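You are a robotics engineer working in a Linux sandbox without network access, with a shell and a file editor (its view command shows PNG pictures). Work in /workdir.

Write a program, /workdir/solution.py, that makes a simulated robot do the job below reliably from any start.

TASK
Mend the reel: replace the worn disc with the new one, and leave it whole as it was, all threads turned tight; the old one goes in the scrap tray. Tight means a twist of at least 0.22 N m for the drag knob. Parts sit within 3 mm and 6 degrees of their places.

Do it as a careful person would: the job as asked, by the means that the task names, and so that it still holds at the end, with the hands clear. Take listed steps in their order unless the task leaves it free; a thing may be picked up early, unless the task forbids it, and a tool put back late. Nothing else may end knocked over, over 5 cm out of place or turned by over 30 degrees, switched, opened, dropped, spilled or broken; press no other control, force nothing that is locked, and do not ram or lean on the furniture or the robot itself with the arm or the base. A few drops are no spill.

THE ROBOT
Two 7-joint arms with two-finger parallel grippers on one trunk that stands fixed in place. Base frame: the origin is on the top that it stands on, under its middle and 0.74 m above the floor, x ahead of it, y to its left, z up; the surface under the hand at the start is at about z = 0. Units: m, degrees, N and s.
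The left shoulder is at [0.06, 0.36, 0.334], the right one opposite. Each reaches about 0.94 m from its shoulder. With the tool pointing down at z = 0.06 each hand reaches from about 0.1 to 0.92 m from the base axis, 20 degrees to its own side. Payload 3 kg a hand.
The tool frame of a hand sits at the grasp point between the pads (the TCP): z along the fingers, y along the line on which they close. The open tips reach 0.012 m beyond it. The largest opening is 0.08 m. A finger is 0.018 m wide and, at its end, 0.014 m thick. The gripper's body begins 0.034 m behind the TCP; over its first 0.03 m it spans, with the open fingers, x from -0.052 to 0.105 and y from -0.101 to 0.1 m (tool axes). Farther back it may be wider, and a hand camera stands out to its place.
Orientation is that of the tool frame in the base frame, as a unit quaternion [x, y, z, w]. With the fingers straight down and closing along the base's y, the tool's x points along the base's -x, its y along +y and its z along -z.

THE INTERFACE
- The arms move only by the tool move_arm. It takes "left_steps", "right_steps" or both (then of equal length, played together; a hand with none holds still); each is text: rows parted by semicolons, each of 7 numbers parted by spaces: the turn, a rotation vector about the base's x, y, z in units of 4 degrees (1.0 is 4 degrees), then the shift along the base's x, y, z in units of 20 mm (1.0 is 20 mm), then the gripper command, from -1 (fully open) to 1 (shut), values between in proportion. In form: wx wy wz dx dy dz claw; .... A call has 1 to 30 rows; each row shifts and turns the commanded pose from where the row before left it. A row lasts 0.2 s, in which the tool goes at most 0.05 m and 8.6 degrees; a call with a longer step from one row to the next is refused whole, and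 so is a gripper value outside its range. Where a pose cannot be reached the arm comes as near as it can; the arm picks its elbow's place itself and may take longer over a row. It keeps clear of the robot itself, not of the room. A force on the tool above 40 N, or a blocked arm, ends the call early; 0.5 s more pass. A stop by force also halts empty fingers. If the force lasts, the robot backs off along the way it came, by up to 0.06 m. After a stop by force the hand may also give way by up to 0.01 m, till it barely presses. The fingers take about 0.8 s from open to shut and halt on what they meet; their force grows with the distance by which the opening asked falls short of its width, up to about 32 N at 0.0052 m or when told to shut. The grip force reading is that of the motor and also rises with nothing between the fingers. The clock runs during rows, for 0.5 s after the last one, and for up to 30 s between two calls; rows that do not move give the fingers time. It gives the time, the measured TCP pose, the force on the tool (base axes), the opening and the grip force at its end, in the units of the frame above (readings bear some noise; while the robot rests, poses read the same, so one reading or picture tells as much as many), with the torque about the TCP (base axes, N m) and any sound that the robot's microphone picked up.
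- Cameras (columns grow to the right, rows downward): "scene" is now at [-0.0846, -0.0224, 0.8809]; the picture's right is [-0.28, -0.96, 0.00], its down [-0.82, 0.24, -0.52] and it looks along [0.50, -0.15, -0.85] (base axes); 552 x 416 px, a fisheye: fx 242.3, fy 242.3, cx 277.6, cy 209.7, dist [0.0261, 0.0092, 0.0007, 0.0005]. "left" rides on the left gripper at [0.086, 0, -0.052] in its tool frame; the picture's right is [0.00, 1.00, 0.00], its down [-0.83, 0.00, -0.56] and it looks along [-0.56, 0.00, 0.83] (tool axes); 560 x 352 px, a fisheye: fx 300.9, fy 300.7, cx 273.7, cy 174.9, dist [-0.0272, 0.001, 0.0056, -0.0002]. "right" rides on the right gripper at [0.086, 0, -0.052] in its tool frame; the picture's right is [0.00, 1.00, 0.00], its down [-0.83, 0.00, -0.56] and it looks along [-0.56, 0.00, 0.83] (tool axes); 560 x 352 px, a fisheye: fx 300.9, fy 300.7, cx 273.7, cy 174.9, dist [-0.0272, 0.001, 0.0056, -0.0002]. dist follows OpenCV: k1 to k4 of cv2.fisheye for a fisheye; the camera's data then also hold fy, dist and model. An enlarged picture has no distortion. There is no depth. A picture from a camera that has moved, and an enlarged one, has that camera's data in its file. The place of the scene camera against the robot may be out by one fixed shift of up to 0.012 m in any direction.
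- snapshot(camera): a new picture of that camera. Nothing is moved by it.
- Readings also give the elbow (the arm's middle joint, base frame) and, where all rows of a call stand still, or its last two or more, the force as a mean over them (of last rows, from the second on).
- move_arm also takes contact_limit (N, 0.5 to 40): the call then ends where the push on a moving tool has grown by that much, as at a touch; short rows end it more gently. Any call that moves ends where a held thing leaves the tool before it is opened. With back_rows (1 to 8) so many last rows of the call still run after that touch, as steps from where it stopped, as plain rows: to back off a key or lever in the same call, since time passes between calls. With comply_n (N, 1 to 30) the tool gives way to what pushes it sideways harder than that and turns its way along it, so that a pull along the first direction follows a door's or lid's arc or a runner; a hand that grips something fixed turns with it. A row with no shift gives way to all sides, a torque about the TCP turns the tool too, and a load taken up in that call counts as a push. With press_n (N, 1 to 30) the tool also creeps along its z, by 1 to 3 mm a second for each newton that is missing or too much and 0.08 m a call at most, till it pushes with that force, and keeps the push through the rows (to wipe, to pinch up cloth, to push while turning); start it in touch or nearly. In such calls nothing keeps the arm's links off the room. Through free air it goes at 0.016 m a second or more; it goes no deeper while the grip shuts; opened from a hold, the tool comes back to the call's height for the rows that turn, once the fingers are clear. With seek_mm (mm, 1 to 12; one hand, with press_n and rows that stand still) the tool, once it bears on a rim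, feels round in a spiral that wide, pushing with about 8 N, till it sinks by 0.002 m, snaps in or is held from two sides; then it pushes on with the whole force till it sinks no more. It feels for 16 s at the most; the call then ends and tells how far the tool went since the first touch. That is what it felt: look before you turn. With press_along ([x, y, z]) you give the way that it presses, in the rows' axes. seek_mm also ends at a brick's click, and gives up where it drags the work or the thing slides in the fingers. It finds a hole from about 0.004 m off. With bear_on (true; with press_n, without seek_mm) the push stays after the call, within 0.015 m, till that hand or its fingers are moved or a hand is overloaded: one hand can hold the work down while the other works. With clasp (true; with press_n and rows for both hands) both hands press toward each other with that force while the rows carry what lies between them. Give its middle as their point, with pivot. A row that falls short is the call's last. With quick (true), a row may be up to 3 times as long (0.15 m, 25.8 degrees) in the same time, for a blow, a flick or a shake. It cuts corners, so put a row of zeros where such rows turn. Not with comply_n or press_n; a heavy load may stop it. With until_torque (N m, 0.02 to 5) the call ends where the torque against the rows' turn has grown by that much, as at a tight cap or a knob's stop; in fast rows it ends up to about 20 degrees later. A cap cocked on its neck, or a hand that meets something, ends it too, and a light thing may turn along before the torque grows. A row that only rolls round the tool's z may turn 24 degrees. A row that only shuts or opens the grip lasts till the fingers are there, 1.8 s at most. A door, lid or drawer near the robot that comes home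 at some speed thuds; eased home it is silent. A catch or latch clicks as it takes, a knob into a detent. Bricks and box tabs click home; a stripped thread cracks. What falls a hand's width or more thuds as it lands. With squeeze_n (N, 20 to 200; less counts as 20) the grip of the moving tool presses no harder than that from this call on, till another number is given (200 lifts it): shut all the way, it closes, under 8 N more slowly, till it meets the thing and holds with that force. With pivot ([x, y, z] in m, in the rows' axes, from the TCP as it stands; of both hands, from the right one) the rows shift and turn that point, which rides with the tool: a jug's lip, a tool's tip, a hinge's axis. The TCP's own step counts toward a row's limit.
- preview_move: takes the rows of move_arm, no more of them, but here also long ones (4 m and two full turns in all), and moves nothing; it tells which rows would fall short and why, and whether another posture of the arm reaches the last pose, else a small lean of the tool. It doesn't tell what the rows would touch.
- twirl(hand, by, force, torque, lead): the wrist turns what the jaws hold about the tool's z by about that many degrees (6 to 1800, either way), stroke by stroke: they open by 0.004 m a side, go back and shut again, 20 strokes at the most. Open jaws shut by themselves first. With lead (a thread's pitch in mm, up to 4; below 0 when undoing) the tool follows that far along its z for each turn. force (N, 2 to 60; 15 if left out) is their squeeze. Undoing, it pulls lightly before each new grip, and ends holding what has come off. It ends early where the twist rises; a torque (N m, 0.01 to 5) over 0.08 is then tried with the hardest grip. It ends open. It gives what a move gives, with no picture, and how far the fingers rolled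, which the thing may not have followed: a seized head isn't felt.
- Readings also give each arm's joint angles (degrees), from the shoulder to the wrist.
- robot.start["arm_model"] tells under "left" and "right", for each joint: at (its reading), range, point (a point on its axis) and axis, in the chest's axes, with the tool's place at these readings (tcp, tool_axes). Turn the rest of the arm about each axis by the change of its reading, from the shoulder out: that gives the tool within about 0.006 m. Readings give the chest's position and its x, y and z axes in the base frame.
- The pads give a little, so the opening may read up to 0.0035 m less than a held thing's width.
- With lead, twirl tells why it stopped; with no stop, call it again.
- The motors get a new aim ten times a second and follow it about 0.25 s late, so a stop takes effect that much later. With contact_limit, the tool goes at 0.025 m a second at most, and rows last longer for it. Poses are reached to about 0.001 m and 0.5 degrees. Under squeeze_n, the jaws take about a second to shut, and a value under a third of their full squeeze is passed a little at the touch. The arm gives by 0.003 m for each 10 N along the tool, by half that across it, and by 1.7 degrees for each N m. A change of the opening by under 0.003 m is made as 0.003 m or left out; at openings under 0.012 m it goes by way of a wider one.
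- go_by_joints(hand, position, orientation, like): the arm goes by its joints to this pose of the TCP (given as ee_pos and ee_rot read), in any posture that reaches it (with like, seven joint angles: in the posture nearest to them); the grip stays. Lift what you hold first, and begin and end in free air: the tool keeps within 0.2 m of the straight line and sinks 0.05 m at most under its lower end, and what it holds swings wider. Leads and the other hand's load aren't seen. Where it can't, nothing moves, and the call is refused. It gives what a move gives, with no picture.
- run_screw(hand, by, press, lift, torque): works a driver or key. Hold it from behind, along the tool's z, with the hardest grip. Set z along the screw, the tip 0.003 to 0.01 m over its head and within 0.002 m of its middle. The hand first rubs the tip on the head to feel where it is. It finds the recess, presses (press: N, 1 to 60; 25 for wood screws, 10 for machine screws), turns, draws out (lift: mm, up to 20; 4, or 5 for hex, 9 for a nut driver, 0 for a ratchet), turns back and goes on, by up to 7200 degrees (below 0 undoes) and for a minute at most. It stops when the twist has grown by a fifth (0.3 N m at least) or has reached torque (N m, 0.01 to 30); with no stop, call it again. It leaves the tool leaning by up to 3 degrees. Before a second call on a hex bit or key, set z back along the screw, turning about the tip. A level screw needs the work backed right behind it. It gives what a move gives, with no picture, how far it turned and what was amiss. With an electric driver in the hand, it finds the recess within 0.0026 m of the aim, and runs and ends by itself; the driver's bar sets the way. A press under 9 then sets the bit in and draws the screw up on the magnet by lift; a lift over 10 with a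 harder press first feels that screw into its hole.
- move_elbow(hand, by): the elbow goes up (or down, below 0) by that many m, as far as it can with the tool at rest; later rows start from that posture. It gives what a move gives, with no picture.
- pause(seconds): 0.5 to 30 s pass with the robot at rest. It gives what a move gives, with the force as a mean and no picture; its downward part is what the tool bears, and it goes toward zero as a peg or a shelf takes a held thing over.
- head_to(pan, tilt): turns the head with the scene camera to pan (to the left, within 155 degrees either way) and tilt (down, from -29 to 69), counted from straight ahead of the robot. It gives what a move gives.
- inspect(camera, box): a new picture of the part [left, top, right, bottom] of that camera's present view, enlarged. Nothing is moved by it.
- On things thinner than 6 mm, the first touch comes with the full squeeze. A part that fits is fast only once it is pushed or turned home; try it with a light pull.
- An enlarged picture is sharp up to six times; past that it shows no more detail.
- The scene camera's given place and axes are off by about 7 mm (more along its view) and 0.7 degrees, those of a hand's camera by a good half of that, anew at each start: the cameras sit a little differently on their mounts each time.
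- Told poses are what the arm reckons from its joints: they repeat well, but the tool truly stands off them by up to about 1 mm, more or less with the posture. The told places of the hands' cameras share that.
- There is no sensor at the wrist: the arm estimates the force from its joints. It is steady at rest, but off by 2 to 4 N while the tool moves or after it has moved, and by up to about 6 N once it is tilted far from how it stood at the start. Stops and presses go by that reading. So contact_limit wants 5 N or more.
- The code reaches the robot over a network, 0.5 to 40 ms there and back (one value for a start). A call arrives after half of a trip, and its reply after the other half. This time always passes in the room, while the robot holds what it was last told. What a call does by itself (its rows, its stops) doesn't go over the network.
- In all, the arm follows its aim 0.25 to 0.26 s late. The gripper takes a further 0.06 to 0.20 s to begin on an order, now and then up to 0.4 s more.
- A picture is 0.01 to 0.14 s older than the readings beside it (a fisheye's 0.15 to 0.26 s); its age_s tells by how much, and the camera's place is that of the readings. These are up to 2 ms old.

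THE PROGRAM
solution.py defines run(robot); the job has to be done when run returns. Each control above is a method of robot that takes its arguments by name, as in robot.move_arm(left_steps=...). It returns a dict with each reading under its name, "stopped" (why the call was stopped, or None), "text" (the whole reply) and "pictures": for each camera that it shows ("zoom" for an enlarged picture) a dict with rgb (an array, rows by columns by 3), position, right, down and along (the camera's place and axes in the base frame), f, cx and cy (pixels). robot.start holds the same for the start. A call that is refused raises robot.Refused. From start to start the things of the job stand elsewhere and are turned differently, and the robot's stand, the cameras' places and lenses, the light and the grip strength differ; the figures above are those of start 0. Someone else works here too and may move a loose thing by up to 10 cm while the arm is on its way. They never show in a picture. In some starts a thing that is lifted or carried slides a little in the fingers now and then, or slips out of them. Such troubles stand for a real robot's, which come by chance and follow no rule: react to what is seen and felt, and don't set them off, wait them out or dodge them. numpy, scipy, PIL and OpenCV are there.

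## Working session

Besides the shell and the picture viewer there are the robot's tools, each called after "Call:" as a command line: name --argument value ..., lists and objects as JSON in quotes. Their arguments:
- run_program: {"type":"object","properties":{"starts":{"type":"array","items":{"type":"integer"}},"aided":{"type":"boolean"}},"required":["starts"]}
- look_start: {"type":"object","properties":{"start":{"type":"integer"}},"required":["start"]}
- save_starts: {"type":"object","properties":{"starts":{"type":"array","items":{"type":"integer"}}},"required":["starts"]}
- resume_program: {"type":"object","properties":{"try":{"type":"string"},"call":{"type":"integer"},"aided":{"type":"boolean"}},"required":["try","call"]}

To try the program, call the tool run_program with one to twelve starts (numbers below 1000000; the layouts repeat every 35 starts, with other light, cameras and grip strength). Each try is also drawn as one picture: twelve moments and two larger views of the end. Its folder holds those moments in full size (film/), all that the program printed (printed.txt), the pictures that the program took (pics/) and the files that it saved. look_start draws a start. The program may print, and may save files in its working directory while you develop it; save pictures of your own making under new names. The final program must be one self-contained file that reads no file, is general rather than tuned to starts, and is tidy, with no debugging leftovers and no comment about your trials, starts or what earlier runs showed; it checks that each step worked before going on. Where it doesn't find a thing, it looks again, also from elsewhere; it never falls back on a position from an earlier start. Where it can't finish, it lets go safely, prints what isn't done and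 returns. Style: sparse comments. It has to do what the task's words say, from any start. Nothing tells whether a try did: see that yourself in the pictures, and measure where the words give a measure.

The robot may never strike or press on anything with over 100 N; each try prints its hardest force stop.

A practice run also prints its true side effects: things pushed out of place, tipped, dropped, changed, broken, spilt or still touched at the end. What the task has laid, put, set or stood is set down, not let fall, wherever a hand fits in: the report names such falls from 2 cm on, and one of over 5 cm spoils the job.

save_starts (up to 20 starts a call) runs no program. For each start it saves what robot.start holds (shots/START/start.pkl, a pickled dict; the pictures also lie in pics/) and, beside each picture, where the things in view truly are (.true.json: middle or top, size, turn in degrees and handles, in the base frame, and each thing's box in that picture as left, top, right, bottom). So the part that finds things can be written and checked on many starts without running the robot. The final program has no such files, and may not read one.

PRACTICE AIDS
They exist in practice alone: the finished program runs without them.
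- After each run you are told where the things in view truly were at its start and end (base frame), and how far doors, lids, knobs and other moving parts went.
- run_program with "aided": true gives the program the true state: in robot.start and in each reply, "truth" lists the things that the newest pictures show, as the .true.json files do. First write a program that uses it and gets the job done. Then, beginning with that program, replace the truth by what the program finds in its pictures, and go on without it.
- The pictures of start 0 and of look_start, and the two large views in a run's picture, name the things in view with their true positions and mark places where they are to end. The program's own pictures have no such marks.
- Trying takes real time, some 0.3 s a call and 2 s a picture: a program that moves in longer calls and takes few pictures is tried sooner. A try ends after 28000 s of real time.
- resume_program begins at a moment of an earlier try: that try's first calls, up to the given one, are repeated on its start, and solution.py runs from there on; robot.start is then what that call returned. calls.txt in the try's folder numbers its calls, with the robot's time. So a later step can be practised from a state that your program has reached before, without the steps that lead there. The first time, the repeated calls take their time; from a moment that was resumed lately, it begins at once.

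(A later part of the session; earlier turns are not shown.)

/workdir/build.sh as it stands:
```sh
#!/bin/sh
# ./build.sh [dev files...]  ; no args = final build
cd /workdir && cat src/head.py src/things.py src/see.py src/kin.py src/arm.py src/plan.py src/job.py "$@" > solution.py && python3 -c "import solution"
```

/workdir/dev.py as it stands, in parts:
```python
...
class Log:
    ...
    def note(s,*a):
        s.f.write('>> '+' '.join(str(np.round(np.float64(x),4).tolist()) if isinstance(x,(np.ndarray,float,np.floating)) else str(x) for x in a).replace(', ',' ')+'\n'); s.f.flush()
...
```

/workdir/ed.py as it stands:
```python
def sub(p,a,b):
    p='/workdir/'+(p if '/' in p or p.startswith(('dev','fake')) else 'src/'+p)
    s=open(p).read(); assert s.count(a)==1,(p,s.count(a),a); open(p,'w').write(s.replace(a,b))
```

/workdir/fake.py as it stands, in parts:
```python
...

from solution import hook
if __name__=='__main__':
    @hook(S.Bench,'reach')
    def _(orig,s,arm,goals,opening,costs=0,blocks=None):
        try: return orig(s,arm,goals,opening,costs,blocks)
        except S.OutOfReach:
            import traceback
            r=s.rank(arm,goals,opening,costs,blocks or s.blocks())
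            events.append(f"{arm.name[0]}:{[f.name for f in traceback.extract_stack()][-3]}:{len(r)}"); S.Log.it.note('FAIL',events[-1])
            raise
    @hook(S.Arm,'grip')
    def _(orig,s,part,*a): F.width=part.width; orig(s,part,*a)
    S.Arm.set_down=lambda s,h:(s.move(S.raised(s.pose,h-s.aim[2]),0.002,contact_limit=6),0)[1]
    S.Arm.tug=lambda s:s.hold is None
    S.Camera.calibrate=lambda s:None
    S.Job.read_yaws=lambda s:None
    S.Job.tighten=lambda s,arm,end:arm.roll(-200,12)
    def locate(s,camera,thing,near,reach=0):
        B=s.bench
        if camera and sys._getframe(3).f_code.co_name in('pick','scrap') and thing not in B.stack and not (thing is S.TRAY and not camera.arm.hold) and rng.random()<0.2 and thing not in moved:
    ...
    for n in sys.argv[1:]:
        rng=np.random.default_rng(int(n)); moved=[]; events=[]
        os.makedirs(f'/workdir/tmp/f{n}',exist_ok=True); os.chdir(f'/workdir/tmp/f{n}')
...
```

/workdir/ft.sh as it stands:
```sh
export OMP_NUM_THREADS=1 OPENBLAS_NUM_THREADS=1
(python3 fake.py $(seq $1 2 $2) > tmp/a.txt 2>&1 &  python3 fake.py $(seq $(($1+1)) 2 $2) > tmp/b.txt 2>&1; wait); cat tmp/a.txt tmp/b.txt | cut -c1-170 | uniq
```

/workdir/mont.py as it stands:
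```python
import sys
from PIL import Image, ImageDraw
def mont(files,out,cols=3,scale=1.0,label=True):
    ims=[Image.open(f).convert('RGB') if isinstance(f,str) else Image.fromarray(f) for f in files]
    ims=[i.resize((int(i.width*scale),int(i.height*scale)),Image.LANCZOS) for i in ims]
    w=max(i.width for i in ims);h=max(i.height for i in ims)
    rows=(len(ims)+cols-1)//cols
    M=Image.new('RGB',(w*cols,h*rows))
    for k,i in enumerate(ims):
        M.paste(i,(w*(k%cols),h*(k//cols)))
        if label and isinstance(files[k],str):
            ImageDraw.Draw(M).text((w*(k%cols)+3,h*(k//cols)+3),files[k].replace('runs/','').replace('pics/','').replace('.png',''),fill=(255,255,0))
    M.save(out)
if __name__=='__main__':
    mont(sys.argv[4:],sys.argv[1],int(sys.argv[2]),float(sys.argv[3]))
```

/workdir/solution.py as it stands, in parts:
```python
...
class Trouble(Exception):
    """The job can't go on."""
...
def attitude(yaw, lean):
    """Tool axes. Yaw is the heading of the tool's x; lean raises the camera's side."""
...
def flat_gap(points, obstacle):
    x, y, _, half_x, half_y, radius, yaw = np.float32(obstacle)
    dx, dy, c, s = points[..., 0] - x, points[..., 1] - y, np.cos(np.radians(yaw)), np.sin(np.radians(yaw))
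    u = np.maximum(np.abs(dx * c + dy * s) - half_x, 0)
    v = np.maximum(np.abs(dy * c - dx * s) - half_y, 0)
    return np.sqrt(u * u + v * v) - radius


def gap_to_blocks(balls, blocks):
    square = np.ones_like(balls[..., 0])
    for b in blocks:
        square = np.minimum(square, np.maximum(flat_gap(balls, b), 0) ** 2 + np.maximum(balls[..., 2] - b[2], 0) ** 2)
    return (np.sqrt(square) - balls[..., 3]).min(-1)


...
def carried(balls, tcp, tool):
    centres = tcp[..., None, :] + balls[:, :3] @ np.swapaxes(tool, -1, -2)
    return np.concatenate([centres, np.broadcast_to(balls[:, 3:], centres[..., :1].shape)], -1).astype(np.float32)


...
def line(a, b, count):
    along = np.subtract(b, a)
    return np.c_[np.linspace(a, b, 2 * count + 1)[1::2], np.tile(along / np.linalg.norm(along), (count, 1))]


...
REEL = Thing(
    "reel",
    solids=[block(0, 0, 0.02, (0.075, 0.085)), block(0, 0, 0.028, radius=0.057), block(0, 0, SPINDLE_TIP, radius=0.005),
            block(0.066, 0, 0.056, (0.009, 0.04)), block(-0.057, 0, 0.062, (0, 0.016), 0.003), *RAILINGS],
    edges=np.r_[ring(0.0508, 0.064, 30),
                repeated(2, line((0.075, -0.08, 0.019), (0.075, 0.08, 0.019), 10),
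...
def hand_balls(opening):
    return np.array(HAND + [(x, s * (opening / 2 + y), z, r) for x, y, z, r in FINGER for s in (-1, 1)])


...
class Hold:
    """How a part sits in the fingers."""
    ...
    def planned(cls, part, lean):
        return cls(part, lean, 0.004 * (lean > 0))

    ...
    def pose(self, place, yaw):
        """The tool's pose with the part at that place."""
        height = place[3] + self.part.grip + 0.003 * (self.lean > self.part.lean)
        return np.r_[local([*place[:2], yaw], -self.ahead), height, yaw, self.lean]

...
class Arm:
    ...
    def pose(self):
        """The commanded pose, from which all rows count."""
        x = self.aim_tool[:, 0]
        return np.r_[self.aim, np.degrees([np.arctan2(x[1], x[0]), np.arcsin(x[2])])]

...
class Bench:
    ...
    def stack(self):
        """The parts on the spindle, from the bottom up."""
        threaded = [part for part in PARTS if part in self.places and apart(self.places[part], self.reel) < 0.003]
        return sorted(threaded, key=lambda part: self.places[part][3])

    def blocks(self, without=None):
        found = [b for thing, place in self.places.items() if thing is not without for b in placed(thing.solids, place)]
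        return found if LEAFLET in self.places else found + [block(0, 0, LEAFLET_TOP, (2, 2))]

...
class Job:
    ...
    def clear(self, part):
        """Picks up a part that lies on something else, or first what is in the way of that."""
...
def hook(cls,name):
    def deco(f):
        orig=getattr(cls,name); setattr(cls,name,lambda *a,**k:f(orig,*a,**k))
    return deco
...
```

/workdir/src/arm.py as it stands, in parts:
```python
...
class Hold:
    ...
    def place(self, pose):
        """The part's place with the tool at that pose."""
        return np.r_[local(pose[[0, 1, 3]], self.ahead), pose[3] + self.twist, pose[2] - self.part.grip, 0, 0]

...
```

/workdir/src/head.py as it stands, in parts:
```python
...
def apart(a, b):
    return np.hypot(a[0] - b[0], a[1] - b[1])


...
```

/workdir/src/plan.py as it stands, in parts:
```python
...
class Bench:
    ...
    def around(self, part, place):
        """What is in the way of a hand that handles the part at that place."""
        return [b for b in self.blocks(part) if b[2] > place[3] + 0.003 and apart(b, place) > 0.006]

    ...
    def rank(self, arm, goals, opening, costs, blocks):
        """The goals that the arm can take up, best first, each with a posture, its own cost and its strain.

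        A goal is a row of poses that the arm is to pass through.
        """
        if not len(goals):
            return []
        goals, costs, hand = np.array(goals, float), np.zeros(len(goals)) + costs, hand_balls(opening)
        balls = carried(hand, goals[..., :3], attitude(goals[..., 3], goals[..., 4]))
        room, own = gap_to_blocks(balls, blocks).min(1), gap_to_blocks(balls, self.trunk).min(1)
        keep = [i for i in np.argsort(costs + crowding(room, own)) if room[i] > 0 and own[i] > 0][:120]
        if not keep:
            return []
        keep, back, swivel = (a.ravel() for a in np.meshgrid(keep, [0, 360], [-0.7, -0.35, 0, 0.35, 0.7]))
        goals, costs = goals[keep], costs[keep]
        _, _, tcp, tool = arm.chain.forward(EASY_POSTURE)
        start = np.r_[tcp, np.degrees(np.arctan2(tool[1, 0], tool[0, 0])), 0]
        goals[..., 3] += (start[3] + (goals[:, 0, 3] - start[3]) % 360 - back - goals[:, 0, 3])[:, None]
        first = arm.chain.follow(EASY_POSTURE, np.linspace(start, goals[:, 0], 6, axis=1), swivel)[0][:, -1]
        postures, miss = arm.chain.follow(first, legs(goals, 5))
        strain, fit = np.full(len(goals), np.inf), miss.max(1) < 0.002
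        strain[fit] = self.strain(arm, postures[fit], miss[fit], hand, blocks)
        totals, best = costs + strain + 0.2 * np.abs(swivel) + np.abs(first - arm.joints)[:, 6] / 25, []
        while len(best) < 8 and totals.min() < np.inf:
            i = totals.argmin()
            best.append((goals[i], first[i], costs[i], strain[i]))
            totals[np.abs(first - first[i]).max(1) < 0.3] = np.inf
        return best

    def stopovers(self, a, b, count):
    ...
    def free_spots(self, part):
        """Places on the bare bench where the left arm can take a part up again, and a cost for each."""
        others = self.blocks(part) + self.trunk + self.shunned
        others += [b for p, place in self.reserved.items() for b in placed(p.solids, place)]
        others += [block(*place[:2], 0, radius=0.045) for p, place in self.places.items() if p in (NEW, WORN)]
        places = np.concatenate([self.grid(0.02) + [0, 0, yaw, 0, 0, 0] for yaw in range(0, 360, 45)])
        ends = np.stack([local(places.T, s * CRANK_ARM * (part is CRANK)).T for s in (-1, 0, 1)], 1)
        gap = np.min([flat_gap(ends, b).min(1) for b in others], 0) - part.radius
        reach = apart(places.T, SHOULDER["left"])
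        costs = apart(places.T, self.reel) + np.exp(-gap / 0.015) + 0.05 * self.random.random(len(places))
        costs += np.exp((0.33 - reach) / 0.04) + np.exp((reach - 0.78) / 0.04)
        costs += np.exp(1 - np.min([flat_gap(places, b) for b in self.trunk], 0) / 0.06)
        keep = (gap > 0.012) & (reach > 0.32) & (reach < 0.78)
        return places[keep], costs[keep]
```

```bash
cd /workdir && python3 - <<'E'
import solution as S, numpy as np
for o in (0.058,0.061,0.064):
  for yaw in (90,-90):
    h=S.Hold.planned(S.WORN,35); p=h.pose(np.array([0,0,0,.028,0,0]),yaw)
    b=S.carried(S.hand_balls(o),p[:3],S.attitude(p[3],p[4]))
    print(o,yaw,[round(float(S.gap_to_blocks(b,[x])),4) for x in S.REEL.solids[:5]])
from ed import sub
sub('fake.py','from solution import hook','''from solution import hook
def draw(B,f):
    import cv2
    X,Y=np.meshgrid(np.arange(0.7,-0.12,-0.0025),np.arange(0.5,-0.6,-0.0025),indexing='ij'); P=np.stack([X,Y],-1)
    im=np.full(X.shape+(3,),230,np.uint8); px=lambda b:(int((0.5-b[1])/0.0025),int((0.7-b[0])/0.0025))
    for b in sorted(B.blocks()+B.trunk,key=lambda b:b[2]):
        im[S.flat_gap(P,b)<=0.001]=(200-min(b[2],0.3)*600,100,min(b[2],0.3)*800)
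    for w in WAYS:
        for a,b in zip(w,w[1:]): cv2.line(im,px(a),px(b),(0,0,255) if max(a[2],b[2])>0.2 else (0,140,0),1)
    cv2.putText(im,n,(5,20),0,0.7,(0,0,0),2); cv2.imwrite(f,im)
WAYS=[]
@hook(S.Arm,'follow')
def _(orig,s,path,*a,**k):
    if s.hold: WAYS.append(np.array(path))
    return orig(s,path,*a,**k)
@hook(S.Job,'scrap')
def _(orig,s,p):
    draw(s.bench,'map.png'); WAYS.clear(); return orig(s,p)
S.print=lambda *a,**k:None''')
sub('fake.py','moved=[]; events=[]','moved=[]; events=[]; WAYS.clear()')
sub('fake.py',"            raise\n","            if len(events)>6: draw(s,'map.png'); raise S.Trouble('many')\n            raise\n")
E
sh ft.sh 0 11 >/dev/null; python3 mont.py tmp/m.png 4 0.9 $(for i in $(seq 0 11); do echo tmp/f$i/map.png; done)
```

```text
0.058 90 [0.0115, 0.0035, 0.0084, 0.0027, -0.0028]
0.058 -90 [0.0115, 0.0035, 0.0084, 0.0027, -0.0028]
0.061 90 [0.0115, 0.0035, 0.0084, 0.0016, -0.0041]
0.061 -90 [0.0115, 0.0035, 0.0084, 0.0016, -0.0041]
0.064 90 [0.0115, 0.0035, 0.0084, 0.0006, -0.0053]
0.064 -90 [0.0115, 0.0035, 0.0084, 0.0006, -0.0053]
```

View /workdir/tmp/m.png

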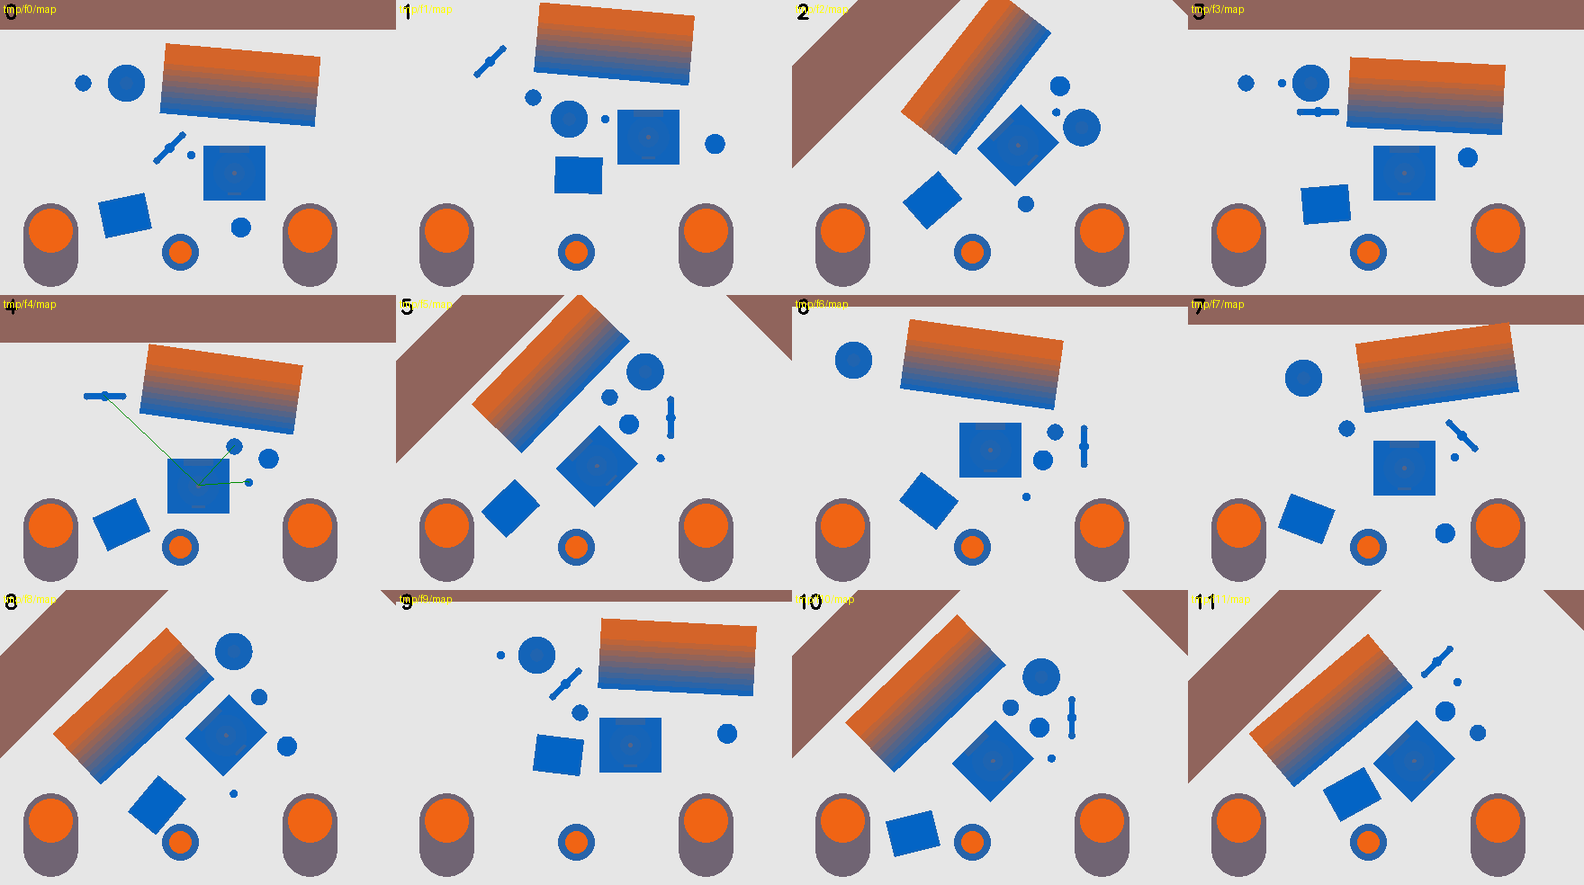

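```bash
cd /workdir && python3 - <<'E'
from ed import sub
sub('plan.py','''        return [b for b in self.blocks(part) if b[2] > place[3] + 0.003 and apart(b, place) > 0.006]''','''        snug = 0.07 if apart(place, self.reel) < 0.006 else 0
        return [b for b in self.blocks(part) if b[2] > place[3] + 0.003 and apart(b, self.reel) >= snug]''')
sub('fake.py','S.print=','''@hook(S.Bench,'rank')
def _(orig,s,arm,goals,*a):
    r=orig(s,arm,goals,*a)
    if len(goals)>100: S.Log.it.note('RANK',len(goals),*[f'{g[0,[0,1,3]].round(2).tolist()} {c:.2f}+{st:.2f}' for g,_,c,st in r[:5]])
    return r
@hook(S.Bench,'ways')
def _(orig,s,arm,*a):
    r=orig(s,arm,*a); S.Log.it.note('ways',[round(float(c),2) for c,_ in r]); return r
S.print=''')
sub('fake.py',"draw(s.bench,'map.png'); WAYS.clear(); return orig(s,p)","orig(s,p); draw(s.bench,'map.png'); WAYS.clear()")
E
./build.sh dev.py; export OMP_NUM_THREADS=1; python3 fake.py 0 2 & python3 fake.py 4 3; wait; for n in 0 2 4; do grep -h "RANK\|FAIL" tmp/f$n/log.txt | head -7 | cut -c1-190; echo; done
```

```text
0 ok 75 453 gbj 0 0 carry 3.6 top 0.17 
4 many 125 151 gbj 1 0 carry 0.8 top 0.15 l:park:8 l:park:8 l:park:8 l:park:8 l:park:8 l:park:8 l:park:8
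3 ok 100 480 gbj 3 3 carry 4.3 top 0.29 
2 many 151 375 gbj 1 1 carry 4.0 top 0.41 l:fit:6 l:park:8 l:park:8 l:park:8 l:park:8 l:park:8 l:park:8
>> RANK 1216 [0.47 0.15 90.0] 0.48+0.10 [0.47 0.17 135.0] 0.50+0.13 [0.47 0.15 90.0] 0.48+0.06 [0.47 0.21 180.0] 0.52+0.13 [0.47 0.17 135.0] 0.50+0.09
>> RANK 1318 [0.29 0.03 135.0] 0.48+0.17 [0.29 0.03 135.0] 0.48+0.26 [0.47 0.27 180.0] 0.63+0.15 [0.47 0.27 180.0] 0.63+0.08 [0.29 0.03 45.0] 0.47+0.23
>> RANK 1928 [-0.09 -0.17 135.0] 0.65+0.15 [-0.09 -0.17 90.0] 0.65+0.16 [0.47 0.27 225.0] 0.66+0.17 [0.47 0.27 135.0] 0.67+0.09 [0.47 0.27 180.0] 0.69+0.16
>> RANK 2200 [0.27 -0.03 90.0] 0.46+0.24 [0.27 -0.03 90.0] 0.46+0.19 [0.25 -0.01 45.0] 0.50+0.31 [0.25 -0.01 45.0] 0.50+0.23 [-0.09 -0.17 90.0] 0.66+0.15
>> RANK 1168 [0.29 0.03 -45.0] 0.50+0.32 [-0.09 -0.17 -45.0] 0.67+0.24 [0.29 0.03 -45.0] 0.50+0.41 [-0.09 -0.17 135.0] 0.65+0.14 [-0.09 -0.15 -90.0] 0.67+0.29
>> RANK 768 [0.47 0.15 90.0] 0.50+0.10 [0.47 0.15 90.0] 0.50+0.15 [0.47 0.15 90.0] 0.50+0.22 [0.47 0.15 90.0] 0.50+0.06 [0.47 0.15 45.0] 0.52+0.24
>> RANK 315 [0.11 0.15 -178.0] 0.00+0.52 [0.11 0.15 -188.0] 0.00+0.61 [0.11 0.15 -168.0] 0.00+0.52 [0.11 0.16 -148.0] 0.00+0.77 [0.1 0.15 -188.0] 0.04+0.69

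>> RANK 1536 [0.35 -0.3 135.0] 0.69+0.06 [0.35 -0.3 135.0] 0.69+0.03 [-0.22 -0.05 135.0] 0.70+0.12 [-0.23 -0.04 45.0] 0.68+0.12 [0.35 -0.3 45.0] 0.68+0.08
>> RANK 1668 [-0.23 -0.04 90.0] 0.68+0.17 [-0.21 -0.06 135.0] 0.71+0.19 [-0.23 -0.04 45.0] 0.68+0.17 [0.12 -0.16 135.0] 0.54+0.23 [-0.11 -0.16 180.0] 0.68+0.16
>> RANK 2240 [0.13 -0.15 45.0] 0.53+0.17 [0.12 -0.16 135.0] 0.55+0.22 [-0.11 -0.16 180.0] 0.70+0.17 [-0.11 -0.16 90.0] 0.69+0.16 [-0.11 -0.16 135.0] 0.72+0.17
>> RANK 2592 [0.39 -0.23 180.0] 0.55+0.26 [0.39 -0.23 -45.0] 0.57+0.14 [0.39 -0.23 180.0] 0.55+0.26 [0.39 -0.23 -45.0] 0.57+0.13 [0.39 -0.23 0.0] 0.54+0.26
>> RANK 1440 [-0.22 -0.05 90.0] 0.70+0.18 [-0.23 -0.04 135.0] 0.70+0.17 [-0.23 -0.04 45.0] 0.71+0.17 [-0.23 -0.04 0.0] 0.68+0.17 [-0.11 -0.16 180.0] 0.69+0.16
>> RANK 1048 [0.33 -0.32 180.0] 0.70+0.10 [0.33 -0.32 180.0] 0.70+0.05 [0.35 -0.3 90.0] 0.75+0.05 [0.33 -0.32 135.0] 0.75+0.09 [0.33 -0.32 135.0] 0.75+0.04
>> RANK 315 [0.15 0.11 -139.0] 0.00+0.43 [0.15 0.11 -159.0] 0.00+0.54 [0.15 0.11 -139.0] 0.00+0.44 [0.15 0.12 -129.0] 0.04+0.64 [0.15 0.11 -109.0] 0.00+0.62

>> RANK 1216 [-0.14 -0.17 -90.0] 0.60+0.18 [-0.14 -0.17 0.0] 0.60+0.18 [-0.14 -0.17 -45.0] 0.61+0.22 [-0.14 -0.17 45.0] 0.59+0.20 [-0.12 -0.17 90.0] 0.62+0.16
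>> RANK 1350 [0.42 0.23 -45.0] 0.66+0.23 [0.42 0.23 -45.0] 0.66+0.35 [0.42 0.23 45.0] 0.69+0.22 [0.42 0.21 90.0] 0.70+0.19 [0.42 0.23 45.0] 0.69+0.34
>> RANK 2032 [0.28 -0.15 180.0] 0.57+0.28 [0.28 -0.15 180.0] 0.57+0.27 [0.3 0.03 180.0] 0.45+0.52 [0.16 -0.19 45.0] 0.62+0.34 [0.22 -0.17 -90.0] 0.74+0.15
>> RANK 2416 [0.3 0.05 180.0] 0.47+0.45 [0.18 -0.19 45.0] 0.59+0.30 [0.18 -0.19 -90.0] 0.62+0.19 [0.18 -0.19 45.0] 0.59+0.30 [0.18 -0.19 -90.0] 0.62+0.18
>> RANK 1288 [0.42 0.23 -45.0] 0.70+0.23 [0.42 0.21 90.0] 0.69+0.19 [0.42 0.23 45.0] 0.69+0.22 [0.42 0.23 -45.0] 0.70+0.35 [0.42 0.21 90.0] 0.69+0.30
>> RANK 992 [-0.14 -0.17 0.0] 0.59+0.18 [-0.14 -0.17 90.0] 0.59+0.17 [-0.14 -0.17 45.0] 0.60+0.20 [-0.12 -0.17 135.0] 0.60+0.16 [-0.14 -0.17 -90.0] 0.59+0.18
>> RANK 992 [-0.14 -0.17 0.0] 0.59+0.18 [-0.14 -0.17 90.0] 0.59+0.17 [-0.14 -0.17 45.0] 0.60+0.20 [-0.12 -0.17 135.0] 0.60+0.16 [-0.14 -0.17 -90.0] 0.59+0.18
```

```bash
cd /workdir && python3 - <<'E'
from ed import sub
sub('plan.py','keep = (gap > 0.012) & (reach > 0.32) & (reach < 0.78)','keep = (gap > 0.012) & (reach > 0.32) & (reach < 0.78) & (places[:, 0] > 0.08)')
sub('plan.py','''            totals[np.abs(first - first[i]).max(1) < 0.3] = np.inf
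''','''            totals[np.abs(first - first[i]).max(1) < 0.3] = np.inf
            totals[apart(goals[:, 0].T, goals[i, 0]) < 0.06] += 0.1
''')
E
./build.sh dev.py; timeout 570 sh ft.sh 0 11; python3 mont.py tmp/m.png 4 0.8 $(for i in $(seq 0 11); do echo tmp/f$i/map.png; done)
```

```text
0 ok 60 441 gbj 0 0 carry 3.0 top 0.17 
2 ok 56 437 gbj 0 0 carry 2.5 top 0.17 
4 ok 53 443 gbj 1 0 carry 2.7 top 0.17 
6 ok 58 418 gbj 0 0 carry 3.1 top 0.23 
8 ok 54 419 gbj 0 0 carry 2.5 top 0.17 
10 ok 59 419 gbj 0 0 carry 2.5 top 0.17 
1 ok 63 432 gbj 0 0 carry 3.1 top 0.17 
3 ok 59 483 gbj 0 0 carry 4.1 top 0.19 
5 ok 58 428 gbj 0 0 carry 2.6 top 0.17 
7 ok 56 437 gbj 0 0 carry 2.7 top 0.17 
9 ok 61 437 gbj 0 0 carry 3.4 top 0.17 
11 ok 65 424 gbj 0 0 carry 2.6 top 0.17 
```

Call:
run_program --starts '[0,5,13]' --aided true

```text
start 0: the program ran to its end; ended at 766 s after 335 calls; force stops 0; side effects: none; picture: runs/019_start0/film.png
truly, at the start (base frame, m): new disc middle [0.069, -0.168, 0.005], turned -173.0 degrees; line spool middle [0.22, -0.15, 0.058], turned -90.0 degrees; reel crank middle [0.22, -0.15, 0.091], turned -90.0 degrees; brass collar middle [0.22, -0.15, 0.092], turned -90.0 degrees; drag knob middle [0.22, -0.15, 0.109], turned -90.0 degrees; scrap top [0.102, 0.154, 0.004], turned -78.0 degrees; leaflet middle [0.465, -0.166, 0.133], turned -95.0 degrees
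truly, at the end (base frame, m): line spool middle [0.22, -0.15, 0.058], turned 165.0 degrees; reel crank middle [0.22, -0.15, 0.091], turned -90.0 degrees; brass collar middle [0.22, -0.15, 0.092], turned -82.0 degrees; drag knob middle [0.22, -0.15, 0.109], turned 128.0 degrees; worn disc middle [0.104, 0.154, 0.009], turned -178.0 degrees; scrap top [0.102, 0.154, 0.004], turned -78.0 degrees
#204 Setback: the spool left the fingers.
The new disc is in, the drag knob is tight and the worn disc lies in the scrap tray.
t 765.7 cpu 83

start 5: the program ran to its end; ended at 747 s after 318 calls; force stops 0; side effects: none; picture: runs/019_start5/film.png
truly, at the start (base frame, m): new disc middle [0.342, -0.146, 0.005], turned -17.0 degrees; line spool middle [0.226, -0.057, 0.058], turned -45.0 degrees; reel crank middle [0.226, -0.057, 0.091], turned -45.0 degrees; brass collar middle [0.226, -0.057, 0.092], turned -45.0 degrees; drag knob middle [0.226, -0.057, 0.109], turned -45.0 degrees; scrap top [0.108, 0.183, 0.004], turned -46.0 degrees; leaflet middle [0.485, 0.072, 0.133], turned -44.0 degrees
truly, at the end (base frame, m): new disc middle [0.226, -0.056, 0.033], turned 1.0 degrees; line spool middle [0.226, -0.057, 0.058], turned -42.0 degrees; reel crank middle [0.226, -0.057, 0.091], turned -44.0 degrees; brass collar middle [0.226, -0.056, 0.092], turned 97.0 degrees; drag knob middle [0.226, -0.057, 0.109], turned -6.0 degrees; worn disc middle [0.114, 0.186, 0.009], turned -96.0 degrees; scrap top [0.108, 0.183, 0.004], turned -46.0 degrees
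The new disc is in, the drag knob is tight and the worn disc lies in the scrap tray.
t 746.1 cpu 71

start 13: the program ran to its end; ended at 698 s after 295 calls; force stops 0; side effects: none; picture: runs/019_start13/film.png
truly, at the start (base frame, m): new disc middle [0.273, -0.346, 0.005], turned -172.0 degrees; line spool middle [0.32, -0.2, 0.058], turned -90.0 degrees; reel crank middle [0.32, -0.2, 0.091], turned -90.0 degrees; brass collar middle [0.32, -0.2, 0.092], turned -90.0 degrees; drag knob middle [0.32, -0.2, 0.109], turned -90.0 degrees; scrap top [0.264, 0.033, 0.004], turned -81.0 degrees; leaflet middle [0.562, -0.218, 0.133], turned -102.0 degrees; scrap tray middle [0.264, 0.033, 0.011], turned -81.0 degrees
truly, at the end (base frame, m): new disc middle [0.32, -0.2, 0.033], turned 68.0 degrees; line spool middle [0.321, -0.2, 0.058], turned -90.0 degrees; reel crank middle [0.32, -0.2, 0.091], turned -89.0 degrees; brass collar middle [0.321, -0.2, 0.092], turned 8.0 degrees; drag knob middle [0.32, -0.2, 0.109], turned 132.0 degrees; worn disc middle [0.263, 0.034, 0.009], turned -178.0 degrees; scrap top [0.264, 0.033, 0.004], turned -81.0 degrees
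The new disc is in, the drag knob is tight and the worn disc lies in the scrap tray.
t 697.7 cpu 73
```

```bash
cd /workdir && ls && ls runs | tail -8 && wc -l src/*.py dev.py
```

```text
aided.py
build.sh
dev.py
ed.py
fake.py
ft.sh
layouts.json
mont.py
old
pics
pk.py
probe.py
runs
shots
sl.py
solution.py
src
start0
sv.py
t_acc.py
t_bench.py
t_cal.py
t_col.py
t_dbg.py
t_fing.py
t_fing2.py
t_fp.py
t_kin.py
t_leaf.py
t_rz.py
t_scene.py
t_self.py
t_shape.py
t_tray.py
t_v0.py
tmp
vlib.py
xlib.py
017_start5
017_start6
017_start8
017_start9
018_start13
019_start0
019_start13
019_start5
  176 src/arm.py
  145 src/head.py
  404 src/job.py
   84 src/kin.py
  227 src/plan.py
  123 src/see.py
   89 src/things.py
   65 dev.py
 1313 total
```

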